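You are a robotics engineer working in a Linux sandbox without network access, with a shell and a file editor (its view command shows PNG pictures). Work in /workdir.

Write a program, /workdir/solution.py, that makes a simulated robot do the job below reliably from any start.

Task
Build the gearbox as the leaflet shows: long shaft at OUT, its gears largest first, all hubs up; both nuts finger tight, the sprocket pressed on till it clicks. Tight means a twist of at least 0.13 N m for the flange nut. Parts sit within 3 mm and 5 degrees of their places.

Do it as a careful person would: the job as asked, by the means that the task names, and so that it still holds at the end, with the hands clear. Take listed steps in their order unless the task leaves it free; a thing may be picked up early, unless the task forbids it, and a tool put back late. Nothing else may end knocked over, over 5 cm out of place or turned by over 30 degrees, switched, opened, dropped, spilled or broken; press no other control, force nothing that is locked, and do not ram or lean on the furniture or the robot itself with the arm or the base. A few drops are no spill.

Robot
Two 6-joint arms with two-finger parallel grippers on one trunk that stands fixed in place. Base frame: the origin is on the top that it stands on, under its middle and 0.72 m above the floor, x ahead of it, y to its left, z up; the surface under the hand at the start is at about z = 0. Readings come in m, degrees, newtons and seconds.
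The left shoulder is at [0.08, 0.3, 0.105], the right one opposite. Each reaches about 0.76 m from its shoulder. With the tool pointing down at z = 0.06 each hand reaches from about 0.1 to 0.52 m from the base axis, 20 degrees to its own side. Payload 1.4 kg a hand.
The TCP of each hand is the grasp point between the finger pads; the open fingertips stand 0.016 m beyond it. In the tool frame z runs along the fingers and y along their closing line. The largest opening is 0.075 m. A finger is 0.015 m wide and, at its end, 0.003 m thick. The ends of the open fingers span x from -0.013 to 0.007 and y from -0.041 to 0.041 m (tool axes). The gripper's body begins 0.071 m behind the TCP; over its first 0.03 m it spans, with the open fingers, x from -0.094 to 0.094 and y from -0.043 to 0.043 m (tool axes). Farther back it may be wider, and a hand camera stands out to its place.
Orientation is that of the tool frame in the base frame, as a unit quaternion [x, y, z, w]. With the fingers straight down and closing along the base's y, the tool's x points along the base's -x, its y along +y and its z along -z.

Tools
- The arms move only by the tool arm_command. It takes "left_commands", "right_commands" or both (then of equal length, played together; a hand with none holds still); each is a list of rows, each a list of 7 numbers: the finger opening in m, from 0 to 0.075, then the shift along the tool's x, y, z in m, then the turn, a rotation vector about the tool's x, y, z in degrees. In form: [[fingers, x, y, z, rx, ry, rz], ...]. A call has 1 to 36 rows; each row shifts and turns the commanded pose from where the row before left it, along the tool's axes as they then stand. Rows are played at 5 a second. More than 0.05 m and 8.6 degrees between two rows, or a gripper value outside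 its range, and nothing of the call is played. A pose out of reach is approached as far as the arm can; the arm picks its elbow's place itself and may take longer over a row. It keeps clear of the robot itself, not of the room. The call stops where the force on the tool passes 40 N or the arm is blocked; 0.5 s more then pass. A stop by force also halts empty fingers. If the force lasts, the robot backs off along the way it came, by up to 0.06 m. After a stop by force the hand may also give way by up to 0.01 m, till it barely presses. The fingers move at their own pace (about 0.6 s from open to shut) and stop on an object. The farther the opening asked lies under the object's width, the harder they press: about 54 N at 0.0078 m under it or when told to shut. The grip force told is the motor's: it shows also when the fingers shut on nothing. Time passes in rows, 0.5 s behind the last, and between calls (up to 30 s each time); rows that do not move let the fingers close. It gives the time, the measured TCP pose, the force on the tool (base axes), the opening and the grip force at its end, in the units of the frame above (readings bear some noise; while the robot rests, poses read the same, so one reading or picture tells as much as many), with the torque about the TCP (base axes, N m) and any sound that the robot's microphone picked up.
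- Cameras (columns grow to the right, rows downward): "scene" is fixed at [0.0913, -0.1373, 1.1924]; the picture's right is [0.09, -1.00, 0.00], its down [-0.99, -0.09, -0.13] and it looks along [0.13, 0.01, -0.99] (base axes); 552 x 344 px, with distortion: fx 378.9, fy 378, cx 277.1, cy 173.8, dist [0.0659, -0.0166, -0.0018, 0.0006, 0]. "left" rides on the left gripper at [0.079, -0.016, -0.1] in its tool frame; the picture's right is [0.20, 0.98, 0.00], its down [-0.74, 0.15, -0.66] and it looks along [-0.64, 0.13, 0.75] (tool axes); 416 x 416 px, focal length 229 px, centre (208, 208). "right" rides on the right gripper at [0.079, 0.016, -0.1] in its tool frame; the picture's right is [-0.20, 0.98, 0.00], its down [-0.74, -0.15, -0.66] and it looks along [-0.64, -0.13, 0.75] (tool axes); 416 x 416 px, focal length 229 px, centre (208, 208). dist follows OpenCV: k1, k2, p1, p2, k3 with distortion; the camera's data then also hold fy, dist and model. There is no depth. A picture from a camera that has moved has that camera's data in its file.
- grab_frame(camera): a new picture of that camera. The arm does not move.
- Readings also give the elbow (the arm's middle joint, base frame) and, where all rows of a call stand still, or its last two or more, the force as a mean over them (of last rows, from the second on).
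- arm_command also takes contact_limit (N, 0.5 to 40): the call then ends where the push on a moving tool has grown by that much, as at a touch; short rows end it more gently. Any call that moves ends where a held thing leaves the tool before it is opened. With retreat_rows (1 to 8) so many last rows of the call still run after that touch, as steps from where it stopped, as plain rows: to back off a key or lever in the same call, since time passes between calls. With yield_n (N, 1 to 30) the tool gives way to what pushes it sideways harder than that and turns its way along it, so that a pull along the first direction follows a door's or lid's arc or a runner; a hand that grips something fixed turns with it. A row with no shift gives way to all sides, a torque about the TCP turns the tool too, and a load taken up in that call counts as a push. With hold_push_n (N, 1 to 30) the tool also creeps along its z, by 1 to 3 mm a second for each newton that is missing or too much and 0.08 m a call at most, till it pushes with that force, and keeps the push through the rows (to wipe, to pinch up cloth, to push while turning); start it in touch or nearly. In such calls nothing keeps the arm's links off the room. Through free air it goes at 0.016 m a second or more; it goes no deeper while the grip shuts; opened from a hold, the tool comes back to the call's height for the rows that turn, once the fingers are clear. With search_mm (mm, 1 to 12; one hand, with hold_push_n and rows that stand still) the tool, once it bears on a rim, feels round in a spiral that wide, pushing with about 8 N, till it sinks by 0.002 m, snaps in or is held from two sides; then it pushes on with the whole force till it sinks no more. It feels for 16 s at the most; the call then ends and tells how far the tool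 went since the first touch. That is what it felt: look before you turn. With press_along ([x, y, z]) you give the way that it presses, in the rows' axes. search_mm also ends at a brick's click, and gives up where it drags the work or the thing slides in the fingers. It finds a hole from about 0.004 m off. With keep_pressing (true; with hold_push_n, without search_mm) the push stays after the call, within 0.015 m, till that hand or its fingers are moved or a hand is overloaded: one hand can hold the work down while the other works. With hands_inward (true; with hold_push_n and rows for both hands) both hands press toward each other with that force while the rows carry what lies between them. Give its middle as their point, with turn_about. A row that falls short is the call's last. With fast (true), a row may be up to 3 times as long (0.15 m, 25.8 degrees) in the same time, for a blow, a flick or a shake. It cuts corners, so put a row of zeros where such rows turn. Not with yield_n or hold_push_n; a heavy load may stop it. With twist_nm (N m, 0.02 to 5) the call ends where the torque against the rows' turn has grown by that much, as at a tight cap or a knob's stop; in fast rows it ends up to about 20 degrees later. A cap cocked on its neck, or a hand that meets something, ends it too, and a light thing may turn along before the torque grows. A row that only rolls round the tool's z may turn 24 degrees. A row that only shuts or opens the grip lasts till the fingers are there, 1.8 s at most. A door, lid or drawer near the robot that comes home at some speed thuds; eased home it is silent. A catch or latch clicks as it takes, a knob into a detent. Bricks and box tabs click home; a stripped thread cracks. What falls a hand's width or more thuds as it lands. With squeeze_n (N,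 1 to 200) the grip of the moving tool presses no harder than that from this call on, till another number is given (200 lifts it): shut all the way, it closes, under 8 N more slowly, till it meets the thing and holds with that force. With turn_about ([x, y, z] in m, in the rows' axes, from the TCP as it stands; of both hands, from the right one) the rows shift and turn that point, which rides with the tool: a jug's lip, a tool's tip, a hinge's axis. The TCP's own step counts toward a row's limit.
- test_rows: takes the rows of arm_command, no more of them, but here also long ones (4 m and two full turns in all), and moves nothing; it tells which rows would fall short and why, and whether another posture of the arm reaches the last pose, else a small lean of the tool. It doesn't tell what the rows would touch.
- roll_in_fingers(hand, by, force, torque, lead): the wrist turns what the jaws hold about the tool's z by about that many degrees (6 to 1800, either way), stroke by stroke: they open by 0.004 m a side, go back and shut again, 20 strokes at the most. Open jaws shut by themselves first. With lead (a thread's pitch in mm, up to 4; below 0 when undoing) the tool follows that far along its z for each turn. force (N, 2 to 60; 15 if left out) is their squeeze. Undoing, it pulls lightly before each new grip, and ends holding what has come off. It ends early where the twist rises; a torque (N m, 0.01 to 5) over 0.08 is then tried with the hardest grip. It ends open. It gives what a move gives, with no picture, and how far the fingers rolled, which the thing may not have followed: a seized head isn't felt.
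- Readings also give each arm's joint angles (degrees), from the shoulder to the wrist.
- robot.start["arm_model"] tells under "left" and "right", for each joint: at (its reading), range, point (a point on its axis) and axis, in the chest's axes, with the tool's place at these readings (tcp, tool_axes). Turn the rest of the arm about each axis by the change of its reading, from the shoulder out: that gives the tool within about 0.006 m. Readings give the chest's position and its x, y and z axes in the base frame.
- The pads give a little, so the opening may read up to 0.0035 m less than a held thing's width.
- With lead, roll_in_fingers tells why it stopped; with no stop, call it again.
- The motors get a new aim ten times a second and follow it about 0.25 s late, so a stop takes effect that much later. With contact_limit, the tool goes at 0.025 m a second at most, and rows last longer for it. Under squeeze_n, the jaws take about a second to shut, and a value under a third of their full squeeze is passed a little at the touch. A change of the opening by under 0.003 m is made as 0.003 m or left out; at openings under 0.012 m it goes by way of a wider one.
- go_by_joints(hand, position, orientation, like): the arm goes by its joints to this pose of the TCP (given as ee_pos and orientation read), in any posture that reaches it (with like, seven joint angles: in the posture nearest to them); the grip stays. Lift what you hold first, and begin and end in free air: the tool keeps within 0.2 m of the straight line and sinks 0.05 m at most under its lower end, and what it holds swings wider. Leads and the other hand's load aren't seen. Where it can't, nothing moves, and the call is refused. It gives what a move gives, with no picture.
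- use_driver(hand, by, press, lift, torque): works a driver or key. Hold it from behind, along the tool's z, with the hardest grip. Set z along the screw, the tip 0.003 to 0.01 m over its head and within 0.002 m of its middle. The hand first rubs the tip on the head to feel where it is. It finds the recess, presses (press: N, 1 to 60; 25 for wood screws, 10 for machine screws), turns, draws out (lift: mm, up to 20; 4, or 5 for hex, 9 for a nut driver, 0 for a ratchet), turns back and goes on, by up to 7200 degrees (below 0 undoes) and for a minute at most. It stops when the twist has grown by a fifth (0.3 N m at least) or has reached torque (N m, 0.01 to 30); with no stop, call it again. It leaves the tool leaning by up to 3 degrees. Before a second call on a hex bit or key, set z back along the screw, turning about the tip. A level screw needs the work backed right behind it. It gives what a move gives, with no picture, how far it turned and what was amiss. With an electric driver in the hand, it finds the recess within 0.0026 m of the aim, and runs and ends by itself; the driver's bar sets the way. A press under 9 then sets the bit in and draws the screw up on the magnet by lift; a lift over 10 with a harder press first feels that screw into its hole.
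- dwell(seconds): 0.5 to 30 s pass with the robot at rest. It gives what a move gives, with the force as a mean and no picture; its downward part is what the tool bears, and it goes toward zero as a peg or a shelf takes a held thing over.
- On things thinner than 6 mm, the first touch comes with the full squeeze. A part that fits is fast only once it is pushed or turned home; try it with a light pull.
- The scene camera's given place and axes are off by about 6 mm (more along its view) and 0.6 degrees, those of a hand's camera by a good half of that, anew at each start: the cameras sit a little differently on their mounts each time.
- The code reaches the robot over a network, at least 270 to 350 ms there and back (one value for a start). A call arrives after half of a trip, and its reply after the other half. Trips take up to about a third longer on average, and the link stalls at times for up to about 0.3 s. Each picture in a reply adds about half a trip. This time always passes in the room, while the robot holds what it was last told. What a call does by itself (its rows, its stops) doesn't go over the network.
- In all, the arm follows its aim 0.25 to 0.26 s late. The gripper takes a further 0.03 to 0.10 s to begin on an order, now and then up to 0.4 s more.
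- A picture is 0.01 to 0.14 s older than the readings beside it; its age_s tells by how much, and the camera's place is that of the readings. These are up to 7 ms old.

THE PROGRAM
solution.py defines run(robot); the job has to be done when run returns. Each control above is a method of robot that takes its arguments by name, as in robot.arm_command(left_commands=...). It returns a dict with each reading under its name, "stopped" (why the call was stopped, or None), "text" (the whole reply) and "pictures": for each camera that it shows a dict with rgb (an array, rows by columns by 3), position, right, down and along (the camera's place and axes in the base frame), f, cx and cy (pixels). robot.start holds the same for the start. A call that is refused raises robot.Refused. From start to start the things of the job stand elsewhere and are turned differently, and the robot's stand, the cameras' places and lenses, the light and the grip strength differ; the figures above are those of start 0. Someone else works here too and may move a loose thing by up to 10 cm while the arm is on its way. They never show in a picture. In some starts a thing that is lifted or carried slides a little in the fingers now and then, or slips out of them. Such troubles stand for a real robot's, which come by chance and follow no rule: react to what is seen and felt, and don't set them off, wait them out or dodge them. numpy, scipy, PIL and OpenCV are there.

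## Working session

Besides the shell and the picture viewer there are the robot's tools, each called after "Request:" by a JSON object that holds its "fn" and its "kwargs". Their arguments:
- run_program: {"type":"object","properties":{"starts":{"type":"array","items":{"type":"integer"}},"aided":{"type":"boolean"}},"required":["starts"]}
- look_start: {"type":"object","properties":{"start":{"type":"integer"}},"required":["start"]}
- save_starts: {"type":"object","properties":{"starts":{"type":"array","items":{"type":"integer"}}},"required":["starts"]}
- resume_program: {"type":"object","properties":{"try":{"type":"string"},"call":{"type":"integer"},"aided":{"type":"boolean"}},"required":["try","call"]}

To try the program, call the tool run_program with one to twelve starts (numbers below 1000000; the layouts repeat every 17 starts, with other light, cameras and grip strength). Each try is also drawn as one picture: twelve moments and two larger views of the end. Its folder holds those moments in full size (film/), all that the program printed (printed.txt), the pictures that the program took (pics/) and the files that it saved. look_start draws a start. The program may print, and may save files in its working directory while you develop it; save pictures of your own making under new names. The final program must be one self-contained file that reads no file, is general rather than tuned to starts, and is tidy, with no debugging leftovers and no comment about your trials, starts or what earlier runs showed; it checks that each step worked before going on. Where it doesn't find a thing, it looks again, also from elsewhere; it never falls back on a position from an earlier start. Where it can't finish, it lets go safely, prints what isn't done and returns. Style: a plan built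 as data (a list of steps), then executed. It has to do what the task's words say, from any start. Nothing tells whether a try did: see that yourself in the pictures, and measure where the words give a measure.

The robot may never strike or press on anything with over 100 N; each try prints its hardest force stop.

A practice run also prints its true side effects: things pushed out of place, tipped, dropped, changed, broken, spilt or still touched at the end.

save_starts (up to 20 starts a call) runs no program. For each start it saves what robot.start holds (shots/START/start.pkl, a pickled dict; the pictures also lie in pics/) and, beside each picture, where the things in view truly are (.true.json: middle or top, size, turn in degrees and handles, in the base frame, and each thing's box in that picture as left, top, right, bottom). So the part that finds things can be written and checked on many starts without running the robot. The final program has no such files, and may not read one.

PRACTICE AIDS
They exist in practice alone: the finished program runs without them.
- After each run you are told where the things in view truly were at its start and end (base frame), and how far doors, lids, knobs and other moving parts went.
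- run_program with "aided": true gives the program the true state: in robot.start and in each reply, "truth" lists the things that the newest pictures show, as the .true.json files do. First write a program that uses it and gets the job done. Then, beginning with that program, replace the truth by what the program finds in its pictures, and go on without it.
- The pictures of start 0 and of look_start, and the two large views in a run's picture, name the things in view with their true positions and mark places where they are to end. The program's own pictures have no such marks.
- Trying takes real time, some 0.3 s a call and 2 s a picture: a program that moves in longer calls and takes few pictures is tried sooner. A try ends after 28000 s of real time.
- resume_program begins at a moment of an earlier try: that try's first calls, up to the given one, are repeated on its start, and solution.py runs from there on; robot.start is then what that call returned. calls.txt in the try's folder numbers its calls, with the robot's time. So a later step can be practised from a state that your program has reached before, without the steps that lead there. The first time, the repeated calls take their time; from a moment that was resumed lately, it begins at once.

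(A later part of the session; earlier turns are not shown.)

```bash
cd /workdir && cat src/e_arm.py src/f_room.py
```

```text
# ---------------------------------------------------------------------- arms

OPEN, NEAREST = 0.075, 0.17
PINCH = np.array([1.0, 0, 10.0]) * MM
TIP_BEYOND, TIP_HALF = 5 * MM, 6 * MM


def finger_balls():
    """Points on the faces of the shut finger at +y, in mm, with no radius."""
    balls = []
    for z in np.arange(15, -72, -5.0):
        back, inner, outer = (np.interp(-z, -FINGER_Z, table) for table in (FINGER_BACK, FINGER_INNER, FINGER_OUTER))
        back = min(back, -2)
        balls += [(x, y, z, 0) for x in np.linspace(FINGER_FRONT, back, 2 + int((FINGER_FRONT - back) / 9)) for y in (inner, outer)]
        balls += [(FINGER_FRONT, y, z, 0) for y in np.arange(inner + 7, outer - 3, 7)]
    return np.array(balls)


def hull_balls(side, width):
    """Balls (x, y, z, radius) in the tool's frame that stand for fingers, body and camera."""
    finger = FINGER_BALLS + [0, width / MM / 2, 0, 0]
    half, sign = max(43, width / MM / 2 + 30) - 12, 1 if side == "left" else -1
    palm = [(x, y, -83, 12) for x in np.linspace(-82, 4, 8) for y in np.linspace(-half, half, 7)]
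    body = [(-44, 0, z, 32) for z in (-110, -135, -160)]
    camera = [(85, -17 * sign, -106, 24)] + [(x, -8 * sign, -125, 14) for x in (0, 20, 40, 60)]
    return np.vstack([finger, finger * [1, -1, 1, 1], palm, body, camera]) * MM


FINGER_BALLS = finger_balls()


class Arm(Hand):
    """Moves one arm through poses that are given in the true frame."""

    MOST_ROWS = 36

    def __init__(self, robot, belief, side):
        super().__init__(belief, robot.start, side)
        self.robot, self.reply = robot, robot.start
        self.opening, self.held = OPEN, None
        self.aim, self.trail = self.told, np.zeros(6)
        self.foot = self.linkage.base * [1, 1, 0]

    def note(self, reply):
        self.reply, self.width = reply, reply[self.side + "_width"]
        self.read(frame(Rotation.from_quat(reply[self.side + "_orientation"]).as_matrix(), reply[self.side + "_ee_pos"]))

    @property
    def force(self):
        return np.array(self.reply[self.side + "_contact_force"])

    def slack(self, pose):
        return self.linkage.slack(self.linkage.solve(pose) - self.errors[0])

    def still(self, count=1):
        return [[self.opening, 0, 0, 0, 0, 0, 0]] * count

    def rows(self, poses, step):
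        """The rows that take the aim through these poses, allowing for how the tool trails it."""
        rows = []
        for pose in poses:
            goal = twisted(self.linkage.forward(self.joints_for(pose))[0], self.trail)
            twist = twist_between(self.aim, goal)
            for following in between(self.aim, goal, int(max(length(twist[3:]) / step, length(twist[:3]) / (8.4 * DEG))) + 1):
                change = inverse(self.aim) @ following
                rows.append([self.opening, *change[:3, 3].tolist(), *(turn_vector(change[:3, :3]) / DEG).tolist()])
                self.aim = following
        return rows

    def play(self, rows, **options):
        """Plays the rows; tells why they were cut short, if they were."""
        for first in range(0, len(rows), self.MOST_ROWS):
            self.note(self.robot.arm_command(**{self.side + "_commands": rows[first:first + self.MOST_ROWS]}, **options))
            stop = self.reply["stopped"] or next((key for key in self.reply if "out of reach" in key), None)
            if stop:
                self.aim = twisted(self.told, self.trail)
                return stop
        return None

    def follow(self, poses, step=0.045, rest=1):
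        stop = self.play(self.rows(poses, step) + self.still(rest))
        if stop:
            raise Trouble(f"the {self.side} arm was stopped: {stop}")

    def miss(self, pose):
        """How far the tool is from a pose, with a degree counting as a millimetre."""
        twist = twist_between(self.pose, pose)
        return max(length(twist[3:]), length(twist[:3]) / DEG * MM)

    def learn_trail(self, gain):
        self.trail += gain * (twist_between(self.told, self.aim) - self.trail)

    def settle(self, pose, within=1.0 * MM, tries=4):
        """Brings the tool to a pose in free air. The joints stick and slip, so corrections are damped."""
        for _ in range(tries):
            if self.miss(pose) < within:
                break
            gap = twist_between(self.pose, pose)
            self.follow([twisted(pose, -gap * MM / length(gap[3:]) * 2), pose] if length(gap[3:]) > 6 * MM else [pose], 0.015)
            self.learn_trail(0.6)

    def set_opening(self, opening, **options):
        self.opening = float(np.clip(opening, 0, OPEN))
        self.play(self.still(3), **options)

    def lifted(self, pose, height):
        """The pose moved to that height, tilted outward and drawn in no more than the arm needs."""
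        outward = level(heading(pose[:3, 3] - self.linkage.base))
        for cost in range(12):
            for drawn in range(cost // 2 + 1):
                axes = turn(np.cross(outward, Z) * 5 * DEG * (cost - 2 * drawn)) @ pose[:3, :3]
                moved = frame(axes, pose[:3, 3] * [1, 1, 0] + height * Z - 0.02 * drawn * outward)
                if self.slack(moved) > 2.5 * DEG:
                    return moved
        return None

    def drawn_in(self, pose, distance):
        outward = pose[:3, 3] * [1, 1, 0] - self.foot
        return shifted(pose, -np.clip(length(outward) - NEAREST, 0, distance) * level(heading(outward)))

    def balls(self, pose, hull):
        """The hull at a pose, with the wrist and the forearm, in the base frame."""
        spots = self.linkage.forward(self.linkage.solve(pose))[1]
        limbs = np.vstack([spots[4], np.linspace(spots[3], spots[2], 6)])
        return np.vstack([np.c_[carry(pose, hull[:, :3]), hull[:, 3]], np.c_[limbs, np.full(7, 0.045)]])

    def bulk(self, pose):
        """A few upright cylinders that hold the whole arm at a pose."""
        spots = self.linkage.forward(self.linkage.solve(pose))[1]
        hand = np.array([[-30, 0, -80, 85], [0, 0, -15, 45], [80, 0, -110, 40]]) * MM
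        limbs = np.vstack([np.linspace(spots[1], spots[2], 5), np.linspace(spots[2], spots[3], 5), spots[4]])
        x, y, z, radius = np.vstack([np.c_[carry(pose, hand[:, :3]), hand[:, 3]], np.c_[limbs, np.full(11, 0.045)]]).T
        return np.c_[x, y, radius, z - radius, z + radius]

    def poised(self, swing, reach, roll=0.0, tilt=0.0):
        """A pose above all that stands on the bench, or None."""
        return self.lifted(frame(tool_axes(swing + roll, tilt), self.foot + reach * level(swing)), 0.19)


# ---------------------------------------------------------------------- room

KINDS = ["housing", "rack", "leaflet", "long shaft", "short shaft", "bridge", "sprocket",
         "bearing", "bearing", "nut", "nut", *TEETH]
MAST = [[0, 0, 0.055, 0, 0.03], [0, 0, 0.048, 0, 0.11]] + [[0.025 - 0.36 * z, 0, 0.036, z - 0.03, z + 0.03] for z in np.arange(0.12, 0.6, 0.05)]
STAND = np.array([[0.06, 0.3, 0.06, 0, 0.16], [0.06, -0.3, 0.06, 0, 0.16], *MAST])
ON_TABLE = sigmas_of(0.3, 0, 4, 0.3)


def gaps(balls, solids):
    """The least distance between balls and upright cylinders."""
    low, high = balls[:, :2].min(0) - 0.08, balls[:, :2].max(0) + 0.08
    near = ((solids[:, :2] + solids[:, 2:3] > low) & (solids[:, :2] - solids[:, 2:3] < high)).all(1)
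    solids = np.float32(solids[near & (solids[:, 4] > (balls[:, 2] - balls[:, 3]).min() - 0.04)])
    if not len(solids):
        return 0.04
    x, y, z, radius = np.float32(balls[balls[:, 2] - balls[:, 3] < solids[:, 4].max() + 0.04]).T[..., None]
    across = np.hypot(x - solids[:, 0], y - solids[:, 1]) - solids[:, 2]
    up = np.maximum(solids[:, 3] - z, z - solids[:, 4])
    distance = np.hypot(np.maximum(across, 0), np.maximum(up, 0)) + np.minimum(np.maximum(across, up), 0)
    return float((distance - radius).min(initial=0.04))


class Room:
    """The robot's picture of its workplace: what is where, and how to get about in it."""

    MATCH_NOISE = np.diag(sigmas_of(0.1, 0.1, 0.1, 0.1) ** 2)

    def __init__(self, robot):
        self.robot, self.belief = robot, Belief()
        self.arms = [Arm(robot, self.belief, side) for side in SIDES]
        self.things = [Thing(self.belief, kind) for kind in KINDS]
        self.housing, self.rack, self.leaflet, *self.parts = self.things
        self.rests, self.idle = {}, {arm: np.zeros((0, 5)) for arm in self.arms}
        self.view, self.seen = None, {}

    @property
    def arm(self):
        """The arm that stands nearer to the housing."""
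        return min(self.arms, key=lambda arm: length(arm.foot - self.housing.position))

    @property
    def ahead(self):
        return heading(self.housing.pose[:3, 0])

    def other(self, arm):
        return self.arms[arm is self.arms[0]]

    def known(self, *but):
        return [thing for thing in self.things if thing.known and thing not in but]

    def named(self, kind):
        return next(thing for thing in self.things if thing.kind == kind)

    def solids(self, *but):
        return np.vstack([STAND] + [thing.solids() for thing in self.known(*but)])

    # ----- looking

    def weigh(self, slope, outline, least=0.45, window=None):
        """Matches an outline and, if enough of it is found, learns from it."""
        match = outline.match(slope @ self.belief.spread @ slope.T + self.MATCH_NOISE if window is None else np.diag(window ** 2))
        if match is None or match.count < 14:
            return None
        if match.score > least * match.count / (match.count + 10) and match.share > least:
            self.belief.update(slope, self.MATCH_NOISE, match.information, match.target)
            return True
        return False

    def picture(self, arm):
        view = View(self.robot.grab_frame(camera=arm.side)["pictures"][arm.side])
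        arm.read(view.told @ inverse(arm.mount))
        view.pose = arm.camera.pose
        if arm.width > 0.02 and not arm.held:
            slope = arm.slope() - lever(arm.pose[:3, 3] - arm.camera.position) @ arm.camera.slope()
            self.weigh(slope, Outline(view, Shape(finger_edges(arm.width / MM)), arm.pose, [], masked=False), 0.6)
            view.pose = arm.camera.pose
        view.hide_gripper(arm.pose, arm.width)
        return view

    def sight(self, arm, view, thing, window=None):
        """Whether the thing is where it is believed to be; None if the view can't tell."""
        view.pose = arm.camera.pose
        outline = Outline(view, thing.shape, thing.pose, self.solids(thing))
        return self.weigh(thing.slope_against(arm.camera), outline, window=window)

    def look(self, arm, *things):
        """Takes a picture and tells for each of these things whether it shows it."""
        self.view = self.picture(arm)
        others = [thing for thing in self.known(self.leaflet) if length(thing.position - arm.camera.position) < 0.38]
        self.seen = {thing: self.sight(arm, self.view, thing) for thing in dict.fromkeys([self.housing, *things, *others])}
        self.view.pose = arm.camera.pose
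        return [self.seen[thing] for thing in things]

    # ----- getting about

    def leaflet_gaps(self, points):
        x, y, z = np.moveaxis(carry(inverse(self.leaflet.pose), points), -1, 0)
        before = z * np.sin(LEAFLET_LEAN) - x * np.cos(LEAFLET_LEAN)
        return np.max([before, abs(y) - LEAFLET_HALF * MM, z - LEAFLET_TALL * MM, x - 0.2], 0)

    def wall_gaps(self, points):
        return BENCH_BACK * MM - carry(inverse(self.housing.pose), points)[..., 0]

    def clearance(self, arm, pose, hull, solids):
        """How near the arm comes to anything at that pose, with the other at rest; the fingers may touch the bench."""
        balls = arm.balls(pose, hull)
        middles, radii = balls[:, :3], balls[:, 3]
        return min(gaps(balls[:-3], solids), gaps(balls, np.vstack([MAST, self.idle[self.other(arm)]])), (middles[:, 2] - radii)[radii > 0.0115].min(),
                   (self.leaflet_gaps(middles) - radii).min() - 0.005, (self.wall_gaps(middles) - radii).min() - 0.025)

    def hull(self, arm):
        """The arm's hull with what it holds."""
        balls = hull_balls(arm.side, max(arm.opening, arm.width))
        if arm.held:
            rims = [[x + radius * np.cos(angle), y + radius * np.sin(angle), z] for x, y, radius, foot, top in arm.held.shape.solids
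                    for z in np.linspace(foot, top, 2 + int((top - foot) / 15)) for angle in np.linspace(0, 2 * np.pi, int(4 + radius / 1.5), endpoint=False)]
            balls = np.vstack([balls, np.c_[carry(arm.held.local, np.array(rims) * MM), np.zeros(len(rims))]])
        return balls

    def column(self, arm, pose, height):
        """Poses straight up from this one, or None if the arm doesn't get that high."""
        count = int(np.ceil((height - pose[2, 3]) / 0.03))
        poses = [pose] + [arm.lifted(pose, z) for z in np.linspace(pose[2, 3], height, max(count, 0) + 1)[1:]]
        return None if any(pose is None for pose in poses) else poses

    def sweep(self, arm, first, second):
        """Poses between two others, with the joints moving evenly."""
        start, end = arm.linkage.solve(first), arm.linkage.solve(second)
        count = int(max(abs(end - start).max() / (7 * DEG), length(second[:3, 3] - first[:3, 3]) / 0.025)) + 1
        return [arm.linkage.forward(joints)[0] for joints in np.linspace(start, end, count + 1)[1:-1]]

    def route(self, arm, goal):
        """Up, across and down, as low as leaves room; drawn in toward the arm's foot if that is needed."""
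        hull, solids = self.hull(arm), self.solids(arm.held)
        best, best_gap = None, -np.inf
        for drawn in (0, 0.05, 0.1, 0.2):
            for height in (0.07, 0.1, 0.13, 0.16, 0.19, 0.22, 0.25, 0.28):
                up, down = self.column(arm, arm.pose, height), self.column(arm, goal, height)
                if up is None or down is None:
                    break
                inner = [arm.drawn_in(pose, drawn) for pose in (up[-1], down[-1])]
                stops = [up[-1], *(pose for pose in inner if drawn and arm.slack(pose) > 2 * DEG), down[-1]]
                across = [pose for first, second in zip(stops, stops[1:]) for pose in self.sweep(arm, first, second) + [second]][:-1]
                gap = min((min(self.clearance(arm, pose, hull, solids), carry(pose, hull[:, :3])[:, 2].min() - 0.015)
                           for pose in across), default=1)
                if gap > best_gap:
                    best, best_gap = up[1:] + across + down[::-1], gap
                if gap > 0.022:
                    return best
            if best_gap > 0.012:
                break
        if best_gap < 0.004:
            raise Trouble(f"no free way for the {arm.side} arm")
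        return best

    def travel(self, arm, goal):
        arm.follow(self.route(arm, goal))
        arm.learn_trail(0.9)
        arm.settle(goal, 5 * MM, 2)

    def choose_rest(self, arm):
        """A pose out to the arm's own side; an arm that stands near the wall is drawn in and stays short of it."""
        side = np.sign(arm.foot[1])
        swing, reach = (side * 85 * DEG, 0.22) if self.wall_gaps(arm.foot) > 0.5 else (self.ahead - side * 50 * DEG, NEAREST)
        self.rests[arm] = arm.poised(swing, reach, tilt=20 * DEG)
        self.idle[arm] = arm.bulk(self.rests[arm])

    def park(self, arm):
        if arm.miss(self.rests[arm]) > 0.03:
            self.travel(arm, self.rests[arm])
```

```bash
cd /workdir && cat src/g_search.py src/h_handling.py
```

```text
# -------------------------------------------------------------------- search

PART_KINDS = list(dict.fromkeys(KINDS[3:]))


def window_of(shape):
    """How far a thing may be from where the votes put it."""
    return sigmas_of(0.5, 2 if shape.period >= np.pi else 30 * bool(shape.period), 2, 1)


class Scout(Room):
    """Finds the housing with the scene camera and the parts with the hands' cameras."""

    def __init__(self, robot):
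        super().__init__(robot)
        self.cells, self.outlooks = None, []

    def draw_in(self, arm, swing=0.0):
        """Lifts the hand and draws it toward the arm's foot, which needs no knowledge of the room."""
        goal = arm.poised(heading(arm.pose[:3, 3] - arm.foot) + swing, NEAREST, tilt=20 * DEG)
        up = self.column(arm, arm.pose, 0.19)
        arm.follow(up + self.sweep(arm, up[-1], goal) + [goal])
        arm.learn_trail(0.9)

    def find_housing(self):
        """Finds the housing, and the leaflet behind it; moves the arms aside if they hide them."""
        for swing in (0.0, -30 * DEG, -30 * DEG):
            for arm in self.arms:
                self.draw_in(arm, np.sign(arm.foot[1]) * swing)
            view = View(self.robot.grab_frame(camera="scene")["pictures"]["scene"])
            overhead = Overhead(view, [0.4, 0], 0.66, 0.004)
            score, pose = overhead.candidates(SHAPES["housing"], 1)[0]
            housing = upright(pose[:3, 3], wrap(heading(pose[:3, 0]), np.pi))
            leaflets = [pose for score, pose in overhead.candidates(SHAPES["leaflet"], 30)
                        if score > 0.55 and pose[:3, 0] @ housing[:3, 0] > 0.9 and 0.1 < (inverse(housing) @ pose)[0, 3] < 0.3]
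            if score > 0.42 and leaflets:
                self.housing.put(None, housing, sigmas_of(0.02, 2.5, 14, 0.1))
                self.leaflet.put(self.housing, inverse(housing) @ leaflets[0], sigmas_of(0.1, 2, 10, 1))
                return
        raise Trouble("found no housing with a leaflet behind it")

    def stand_before(self, arm, back, roll):
        """Takes the hand that far before the housing, rolled by so many degrees, if there is room."""
        toward = self.housing.position - arm.foot
        pose = arm.poised(heading(toward), max(length(toward) - back, NEAREST), roll * DEG, 10 * DEG)
        if pose is None or self.clearance(arm, pose, self.hull(arm), self.solids()) < 0.015:
            return False
        self.travel(arm, pose)
        return True

    def get_bearings(self, arm, stops):
        """Learns how the arm errs from looks at the housing; tells how many showed it."""
        self.park(self.other(arm))
        return sum(bool(self.stand_before(arm, *stop) and self.look(arm, self.housing)[0]) for stop in stops)

    def vacant(self, point, view, *but):
        """Whether a part could stand there, in plain sight."""
        x, y, _ = carry(inverse(self.housing.pose), point) / MM
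        sight = np.linspace(point, view.eye, 30)
        return (BENCH_FRONT < x < BENCH_BACK and abs(y) < BENCH_HALF and self.leaflet_gaps(sight).min() > 0.005
                and gaps(np.array([[*point[:2], 0.008, 0]]), self.solids(*but)) > 0.006)

    def likeness(self, shape, pose, vote):
        """How much the last picture looks like a thing of that shape there."""
        score = vote * self.view.paint_match(shape, pose)
        if shape.teeth and score > 0.2:
            score *= 2 * self.view.teeth_match(shape, pose)
        match = score > 0.2 and Outline(self.view, shape, pose, self.solids(self.rack, *self.parts)).match(np.diag(window_of(shape) ** 2))
        return score * match.share ** 2 if match and match.count >= 14 else 0.0

    def discover(self, arm):
        """Goes through the last picture for parts that are not known to be where it shows them."""
        view, found = self.view, []
        overhead = Overhead(view, view.eye + view.pose[:3, 2] * 0.6 * view.eye[2], 0.26, 0.002)
        for kind in PART_KINDS:
            for vote, pose in overhead.candidates(SHAPES[kind], 8):
                pose = shifted(pose, ("shaft" in kind) * RACK_FOOT * MM * Z)
                found.append((self.likeness(SHAPES[kind], pose, vote), kind, pose))
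        for score, kind, pose in sorted(found, key=lambda entry: -entry[0]):
            spot = pose[:3, 3]
            rival = max((other for other, name, at in found if name != kind and length(at[:3, 3] - spot) < 0.02), default=0)
            astray = [part for part in self.parts if part.kind == kind and not self.seen.get(part) and
                      (not part.known or not part.parent and length(part.position - spot) < 0.16)]
            if score > max(0.2, rival + 0.06) and astray:
                part = min(astray, key=lambda part: (not part.known or length(part.position - spot) > 0.03, part.known))
                if self.vacant(spot, view, part, *[self.rack] * ("shaft" in kind)):
                    self.adopt(arm, part, pose)
        shafts = self.named("long shaft"), self.named("short shaft")
        if not self.rack.known and all(shaft.known for shaft in shafts):
            first, second = (shaft.position * [1, 1, 0] for shaft in shafts)
            self.rack.put(None, upright((first + second) / 2, heading(second - first) - np.pi / 2), sigmas_of(0.05, 3, 10, 0.2))

    def adopt(self, arm, part, pose):
        window = window_of(part.shape)
        part.put(None, pose, sigmas_of(0.3, window[2] / DEG, 100, 0.3))
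        self.seen[part] = part.known = bool(self.sight(arm, self.view, part, window))
        self.view.pose = arm.camera.pose

    def coverage(self, view):
        """How well a view shows a part on each cell of the bench."""
        sight = view.eye - self.cells
        quality = np.clip((0.48 - length(sight)) / 0.12, 0, 1) * np.clip((sight[:, 2] / length(sight) - 0.45) / 0.25, 0, 1)
        for offset in (X, -X, Y, -Y):
            near = np.flatnonzero(quality)
            if len(near):
                quality[near] *= view.shows(view.project(self.cells[near] + 0.03 * offset))
        near = np.flatnonzero(quality)
        quality[near] *= ~hidden_by(self.cells[near], view.eye, self.solids(*self.parts), -0.012)
        quality[near] *= self.leaflet_gaps(np.linspace(self.cells[near], view.eye, 12)).min(0) > 0.01
        return quality

    def plan_outlooks(self):
        """Lists the poses from which a hand can look at the bench, with what each would show."""
        grid = itertools.product(range(BENCH_FRONT + 50, BENCH_BACK - 30, 30), range(90 - BENCH_HALF, BENCH_HALF - 60, 30), [10])
        cells = carry(self.housing.pose, np.array(list(grid)) * MM)
        self.cells = np.array([cell for cell in cells if self.leaflet_gaps(cell) > 0.02 and gaps(np.array([[*cell, 0]]), self.solids()) > 0.01])
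        for arm in self.arms:
            view, hull, solids = View(self.robot.start["pictures"][arm.side]), hull_balls(arm.side, OPEN), self.solids()
            view.pose = arm.camera.pose
            view.hide_gripper(arm.pose, OPEN)
            for swing, reach, roll in itertools.product(np.arange(-130, 131, 15) * DEG, np.arange(0.18, 0.55, 0.07), np.arange(-90, 91, 45) * DEG):
                pose = arm.poised(swing, reach, roll)
                if pose is not None and self.clearance(arm, pose, hull, solids) > 0.03:
                    view.pose = pose @ arm.camera.local
                    self.outlooks.append((arm, pose, self.coverage(view)))

    def search(self, wanted, around=None, looks=24):
        """Looks where most of the bench is still unseen, or most of it round a point, until these parts are known."""
        chances = np.ones(len(self.cells)) if around is None else np.exp(-length(self.cells - around * [1, 1, 0]) / 0.06)
        outlooks = list(self.outlooks)

        def worth(outlook):
            arm, pose, quality = outlook
            return chances @ quality / (1 + length(twist_between(arm.pose, pose)[:3]) / 5 + length((arm.pose - pose)[:3, 3])
                                        + (self.other(arm).miss(self.rests[self.other(arm)]) > 0.03) / 2)

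        for _ in range(looks):
            if all(part.known for part in wanted):
                break
            arm, pose, _ = outlooks.pop(int(np.argmax([worth(outlook) for outlook in outlooks])))
            self.park(self.other(arm))
            arm.opening = OPEN
            try:
                self.travel(arm, pose)
            except Trouble:
                continue
            self.look(arm)
            self.discover(arm)
            chances *= 1 - 0.9 * self.coverage(self.view)

    def survey(self):
        self.find_housing()
        for arm in self.arms:
            self.choose_rest(arm)
        self.get_bearings(self.other(self.arm), ((0.2, 0), (0.17, 25), (0.2, -25)))
        if self.get_bearings(self.arm, ((0.12, 0), (0.06, 0), (0.04, 25), (0.06, -25))) < 2:
            raise Trouble("the hand's camera does not show the housing")
        self.plan_outlooks()
        self.search(self.parts)


# ------------------------------------------------------------------ handling

@dataclass(frozen=True)
class Grip:
    """The fingertips' height over a part's foot, its width there, and the turn between its pairs of flats.

    sway scales how far pictures may change the held part's lean; on a small part they hardly show it.
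    """
    tip: float
    width: float
    period: float = 0.0
    sway: float = 1.0

    def doubt(self, sigmas):
        return sigmas * [self.sway, self.sway, 1, 1, 1, 1]

    def fits(self, width):
        return -4.5 * MM < width - self.width < 1.5 * MM


GRIPS = {"bearing": Grip(5 * MM, 35 * MM), "long shaft": Grip(60 * MM, 15 * MM), "short shaft": Grip(40 * MM, 15 * MM),
         "bridge": Grip(2 * MM, 38 * MM, np.pi), "nut": Grip(5 * MM, 15 * MM, 60 * DEG, 0.25), "sprocket": Grip(6.5 * MM, 27 * MM),
         **{name: Grip(12 * MM, 26 * MM) for name in TEETH}}
TILTS = np.arange(0, 46, 5) * DEG
ALL_ROUND = np.arange(0, 360, 15) * DEG
SPARE = 16 * MM
FRESH_GRIP = np.array([0.7 * DEG, 1.5 * DEG, 0.7 * DEG, MM, 0.4 * MM, MM])


def grasp_pose(kind, foot, yaw, tilt):
    """The tool's pose on an upright part with its foot there."""
    axes = tool_axes(yaw, tilt)
    return frame(axes, foot + (GRIPS[kind].tip + TIP_BEYOND * np.cos(tilt) + TIP_HALF * np.sin(tilt)) * Z - axes @ PINCH)


def yaw_of(tool):
    return heading(tool[:3, 1]) - np.pi / 2


def tilt_in_hand(thing):
    """The tool's tilt that has the held thing upright."""
    return np.arctan2(-thing.local[0, 2], -thing.local[2, 2])


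@dataclass(frozen=True)
class Grasp:
    cost: float
    arm: Arm
    yaw: float
    tilt: float


@dataclass(frozen=True)
class Berth:
    """Where a part is taken or left: its foot, the straight way up from there, and the tool's possible headings."""
    foot: np.ndarray
    rise: float
    yaws: np.ndarray
    spare: float = SPARE
    sunk: float = 0.0
    tilts: tuple = (0.0, np.pi)


class Handler(Scout):
    """Picks parts up and puts them down."""

    def berth_of(self, thing):
        period = GRIPS[thing.kind].period
        across = heading(thing.pose[:3, 0]) + np.pi / 2
        yaws = across + np.arange(0, 2 * np.pi - 0.01, period) if period else ALL_ROUND
        return Berth(thing.position, 0.025, yaws)

    def best_grasp(self, arm, thing, berth, tilt):
        """The best heading of the tool at a berth, or None."""
        if not berth.tilts[0] <= tilt <= berth.tilts[1]:
            return None
        hull, solids = hull_balls(arm.side, GRIPS[thing.kind].width + berth.spare), self.solids(thing)
        outward, best = heading(berth.foot - arm.linkage.base), None
        for yaw in sorted(berth.yaws, key=lambda yaw: abs(wrap(yaw - outward))):
            pose = grasp_pose(thing.kind, berth.foot, yaw, tilt)
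            cost = 0.6 * abs(wrap(yaw - outward)) + 1.5 * tilt + 5 * max(tilt - 25 * DEG, 0)
            slack = min(arm.slack(pose), arm.slack(shifted(pose, berth.rise * Z)))
            if slack < 2 * DEG or best and cost > best.cost:
                continue
            column = self.column(arm, shifted(pose, berth.rise * Z), 0.16)
            if column is None:
                continue
            gap = self.clearance(arm, pose, hull, solids) + berth.sunk
            if gap > 0.002:
                gap = min(gap, *(self.clearance(arm, above, hull, solids) for above in column[::2]))
            cost += max(0.018 - gap, 0) ** 2 / 0.008 ** 2 + max(6 * DEG - slack, 0) / (4 * DEG)
            if gap > 0.002 and (not best or cost < best.cost):
                best = Grasp(cost, arm, yaw, tilt)
        return best

    def best_pair(self, arm, thing, source, target):
        """The cheapest grasp at one berth and its counterpart at the other, or None."""
        pairs = []
        for tilt in TILTS:
            leave = self.best_grasp(arm, thing, target, tilt)
            take = leave and self.best_grasp(arm, thing, source, tilt)
            if take:
                pairs.append((take, leave))
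        return min(pairs, key=lambda pair: pair[0].cost + pair[1].cost, default=None)

    def pick(self, thing, grasp):
        arm, grip = grasp.arm, GRIPS[thing.kind]
        offset = grasp.yaw - heading(thing.pose[:3, 0])

        def goal(height=0.0):
            yaw = heading(thing.pose[:3, 0]) + offset if grip.period else grasp.yaw
            return shifted(grasp_pose(thing.kind, thing.position, yaw, grasp.tilt), height * Z)

        self.park(self.other(arm))
        arm.opening = grip.width + SPARE
        clear = thing.shape.tall - grip.tip
        self.travel(arm, arm.lifted(goal(), goal(clear + 0.055)[2, 3]))
        self.belief.loosen(thing.slot, ON_TABLE * [0, 0, 1, 1, 1, 0])
        self.confirm(arm, thing)
        arm.settle(arm.lifted(goal(), goal(clear + 0.008)[2, 3]), 1.5 * MM, 2)
        self.confirm(arm, thing, hidden=True)
        arm.settle(goal(), 1.2 * MM, 5)
        self.close_on(arm, thing)

    def confirm(self, arm, thing, hidden=False):
        """Makes sure that a part is still there, and notes where neighbours have got to."""
        there = self.look(arm, thing)[0]
        there = hidden if there is None else there
        thing.known = there
        if not there or any(self.seen.get(part) is False and not part.parent for part in self.parts):
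            self.discover(arm)
        if not there:
            raise Trouble(f"the {thing.kind} is not where it was")

    def close_on(self, arm, thing):
        grip = GRIPS[thing.kind]
        arm.set_opening(0)
        if not grip.fits(arm.width):
            raise Trouble(f"the fingers did not close on the {thing.kind} as they should")
        yaw, own = yaw_of(arm.pose), heading(thing.pose[:3, 0])
        own -= wrap(own + np.pi / 2 - yaw, grip.period) if grip.period else 0
        pinch = carry(arm.pose, PINCH)
        foot = thing.position - level(yaw + np.pi / 2) * ((thing.position - pinch) @ level(yaw + np.pi / 2))
        thing.put(arm, inverse(arm.pose) @ upright(foot, own), grip.doubt(FRESH_GRIP))
        arm.held = thing

    def holding(self, arm, foot, yaw):
        """The tool's pose that has the held part upright with its foot there."""
        thing = arm.held
        pose = upright(foot) @ inverse(thing.local)
        return upright(foot, yaw - yaw_of(pose)) @ inverse(thing.local)

    def let_go(self, arm, parent, local, sigmas, spare=SPARE):
        thing, arm.held = arm.held, None
        arm.set_opening(GRIPS[thing.kind].width + spare)
        thing.put(parent, local, sigmas)

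    def free_spots(self, thing, arms):
        """Places on the table that these arms reach and that leave the most room round the thing."""
        own = thing.solids()
        balls, solids = np.c_[own[:, :2] - thing.position[:2], np.full(len(own), 0.005), own[:, 2]], self.solids(thing)
        spots = []
        for spot in itertools.product(np.arange(0.14, 0.48, 0.02), np.arange(-0.5, 0.51, 0.02), [0.0]):
            reaches = [length((spot - arm.linkage.base)[:2]) for arm in arms]
            if min(reaches) > 0.24 and max(reaches) < 0.48 and self.leaflet_gaps(balls[:, :3] + spot).min() > 0.11:
                room = gaps(balls + [*spot, 0], solids)
                if room > 0.012:
                    spots.append((0.2 * max(max(reaches), 0.36) - room + 0.02 * length(spot - thing.position), spot))
        chosen = []
        for _, spot in sorted(spots):
            if all(length(np.subtract(spot, other)) > 0.035 for other in chosen):
                chosen.append(np.array(spot))
        return chosen[:10]

    def fetch(self, thing, arm, target):
        """Gets the thing into this arm's hand, by way of the table if it can't take it as the target needs."""
        grasp = arm.held and self.best_grasp(arm, thing, target, tilt_in_hand(thing))
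        if grasp:
            return grasp
        self.set_aside(arm)
        for _ in range(3):
            source = self.berth_of(thing)
            direct = self.best_pair(arm, thing, source, target)
            cost, detour = total(direct) - 2.0, None
            for giver in self.arms if cost > 1.0 and "shaft" not in thing.kind else ():
                if all(self.best_grasp(giver, thing, source, tilt) is None for tilt in TILTS):
                    continue
                for spot in self.free_spots(thing, [arm, giver]):
                    stage = Berth(spot, 0.025, source.yaws)
                    onward = self.best_pair(arm, thing, stage, target)
                    there = total(onward) < cost and self.best_pair(giver, thing, source, stage)
                    if there and total(onward) + total(there) / 2 < cost:
                        cost, detour = total(onward) + total(there) / 2, (spot, *there)
                        if total(onward) < 3.0:
                            break
            if detour:
                spot, take, leave = detour
                self.pick(thing, take)
                self.put_down(take.arm, spot, leave.yaw)
            elif direct:
                self.pick(thing, direct[0])
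                return direct[1]
            else:
                break
        raise Trouble(f"found no way to take the {thing.kind}")

    def put_down(self, arm, spot, yaw):
        thing = arm.held
        self.travel(arm, self.holding(arm, spot + 0.02 * Z, yaw))
        self.look(arm, thing)
        arm.follow([self.holding(arm, spot + height * Z, yaw) for height in (0.008, 0.003, 0, -0.002, -0.003)])
        self.let_go(arm, None, upright(thing.position * [1, 1, 0], heading(thing.pose[:3, 0])), ON_TABLE + [0, 0, 3 * DEG, 0, 0, 0])
        arm.follow([shifted(arm.pose, 0.025 * Z)])

    def set_aside(self, arm):
        """Puts what the hand holds, if anything, on a free spot of the bench."""
        thing = arm.held
        for spot in self.free_spots(thing, [arm]) if thing else ():
            grasp = self.best_grasp(arm, thing, Berth(spot, 0.025, ALL_ROUND), tilt_in_hand(thing))
            if grasp:
                return self.put_down(arm, spot, grasp.yaw)
        if thing:
            raise Trouble(f"found no place to put the {thing.kind} down")


def total(pair):
    return pair[0].cost + pair[1].cost if pair else np.inf
```

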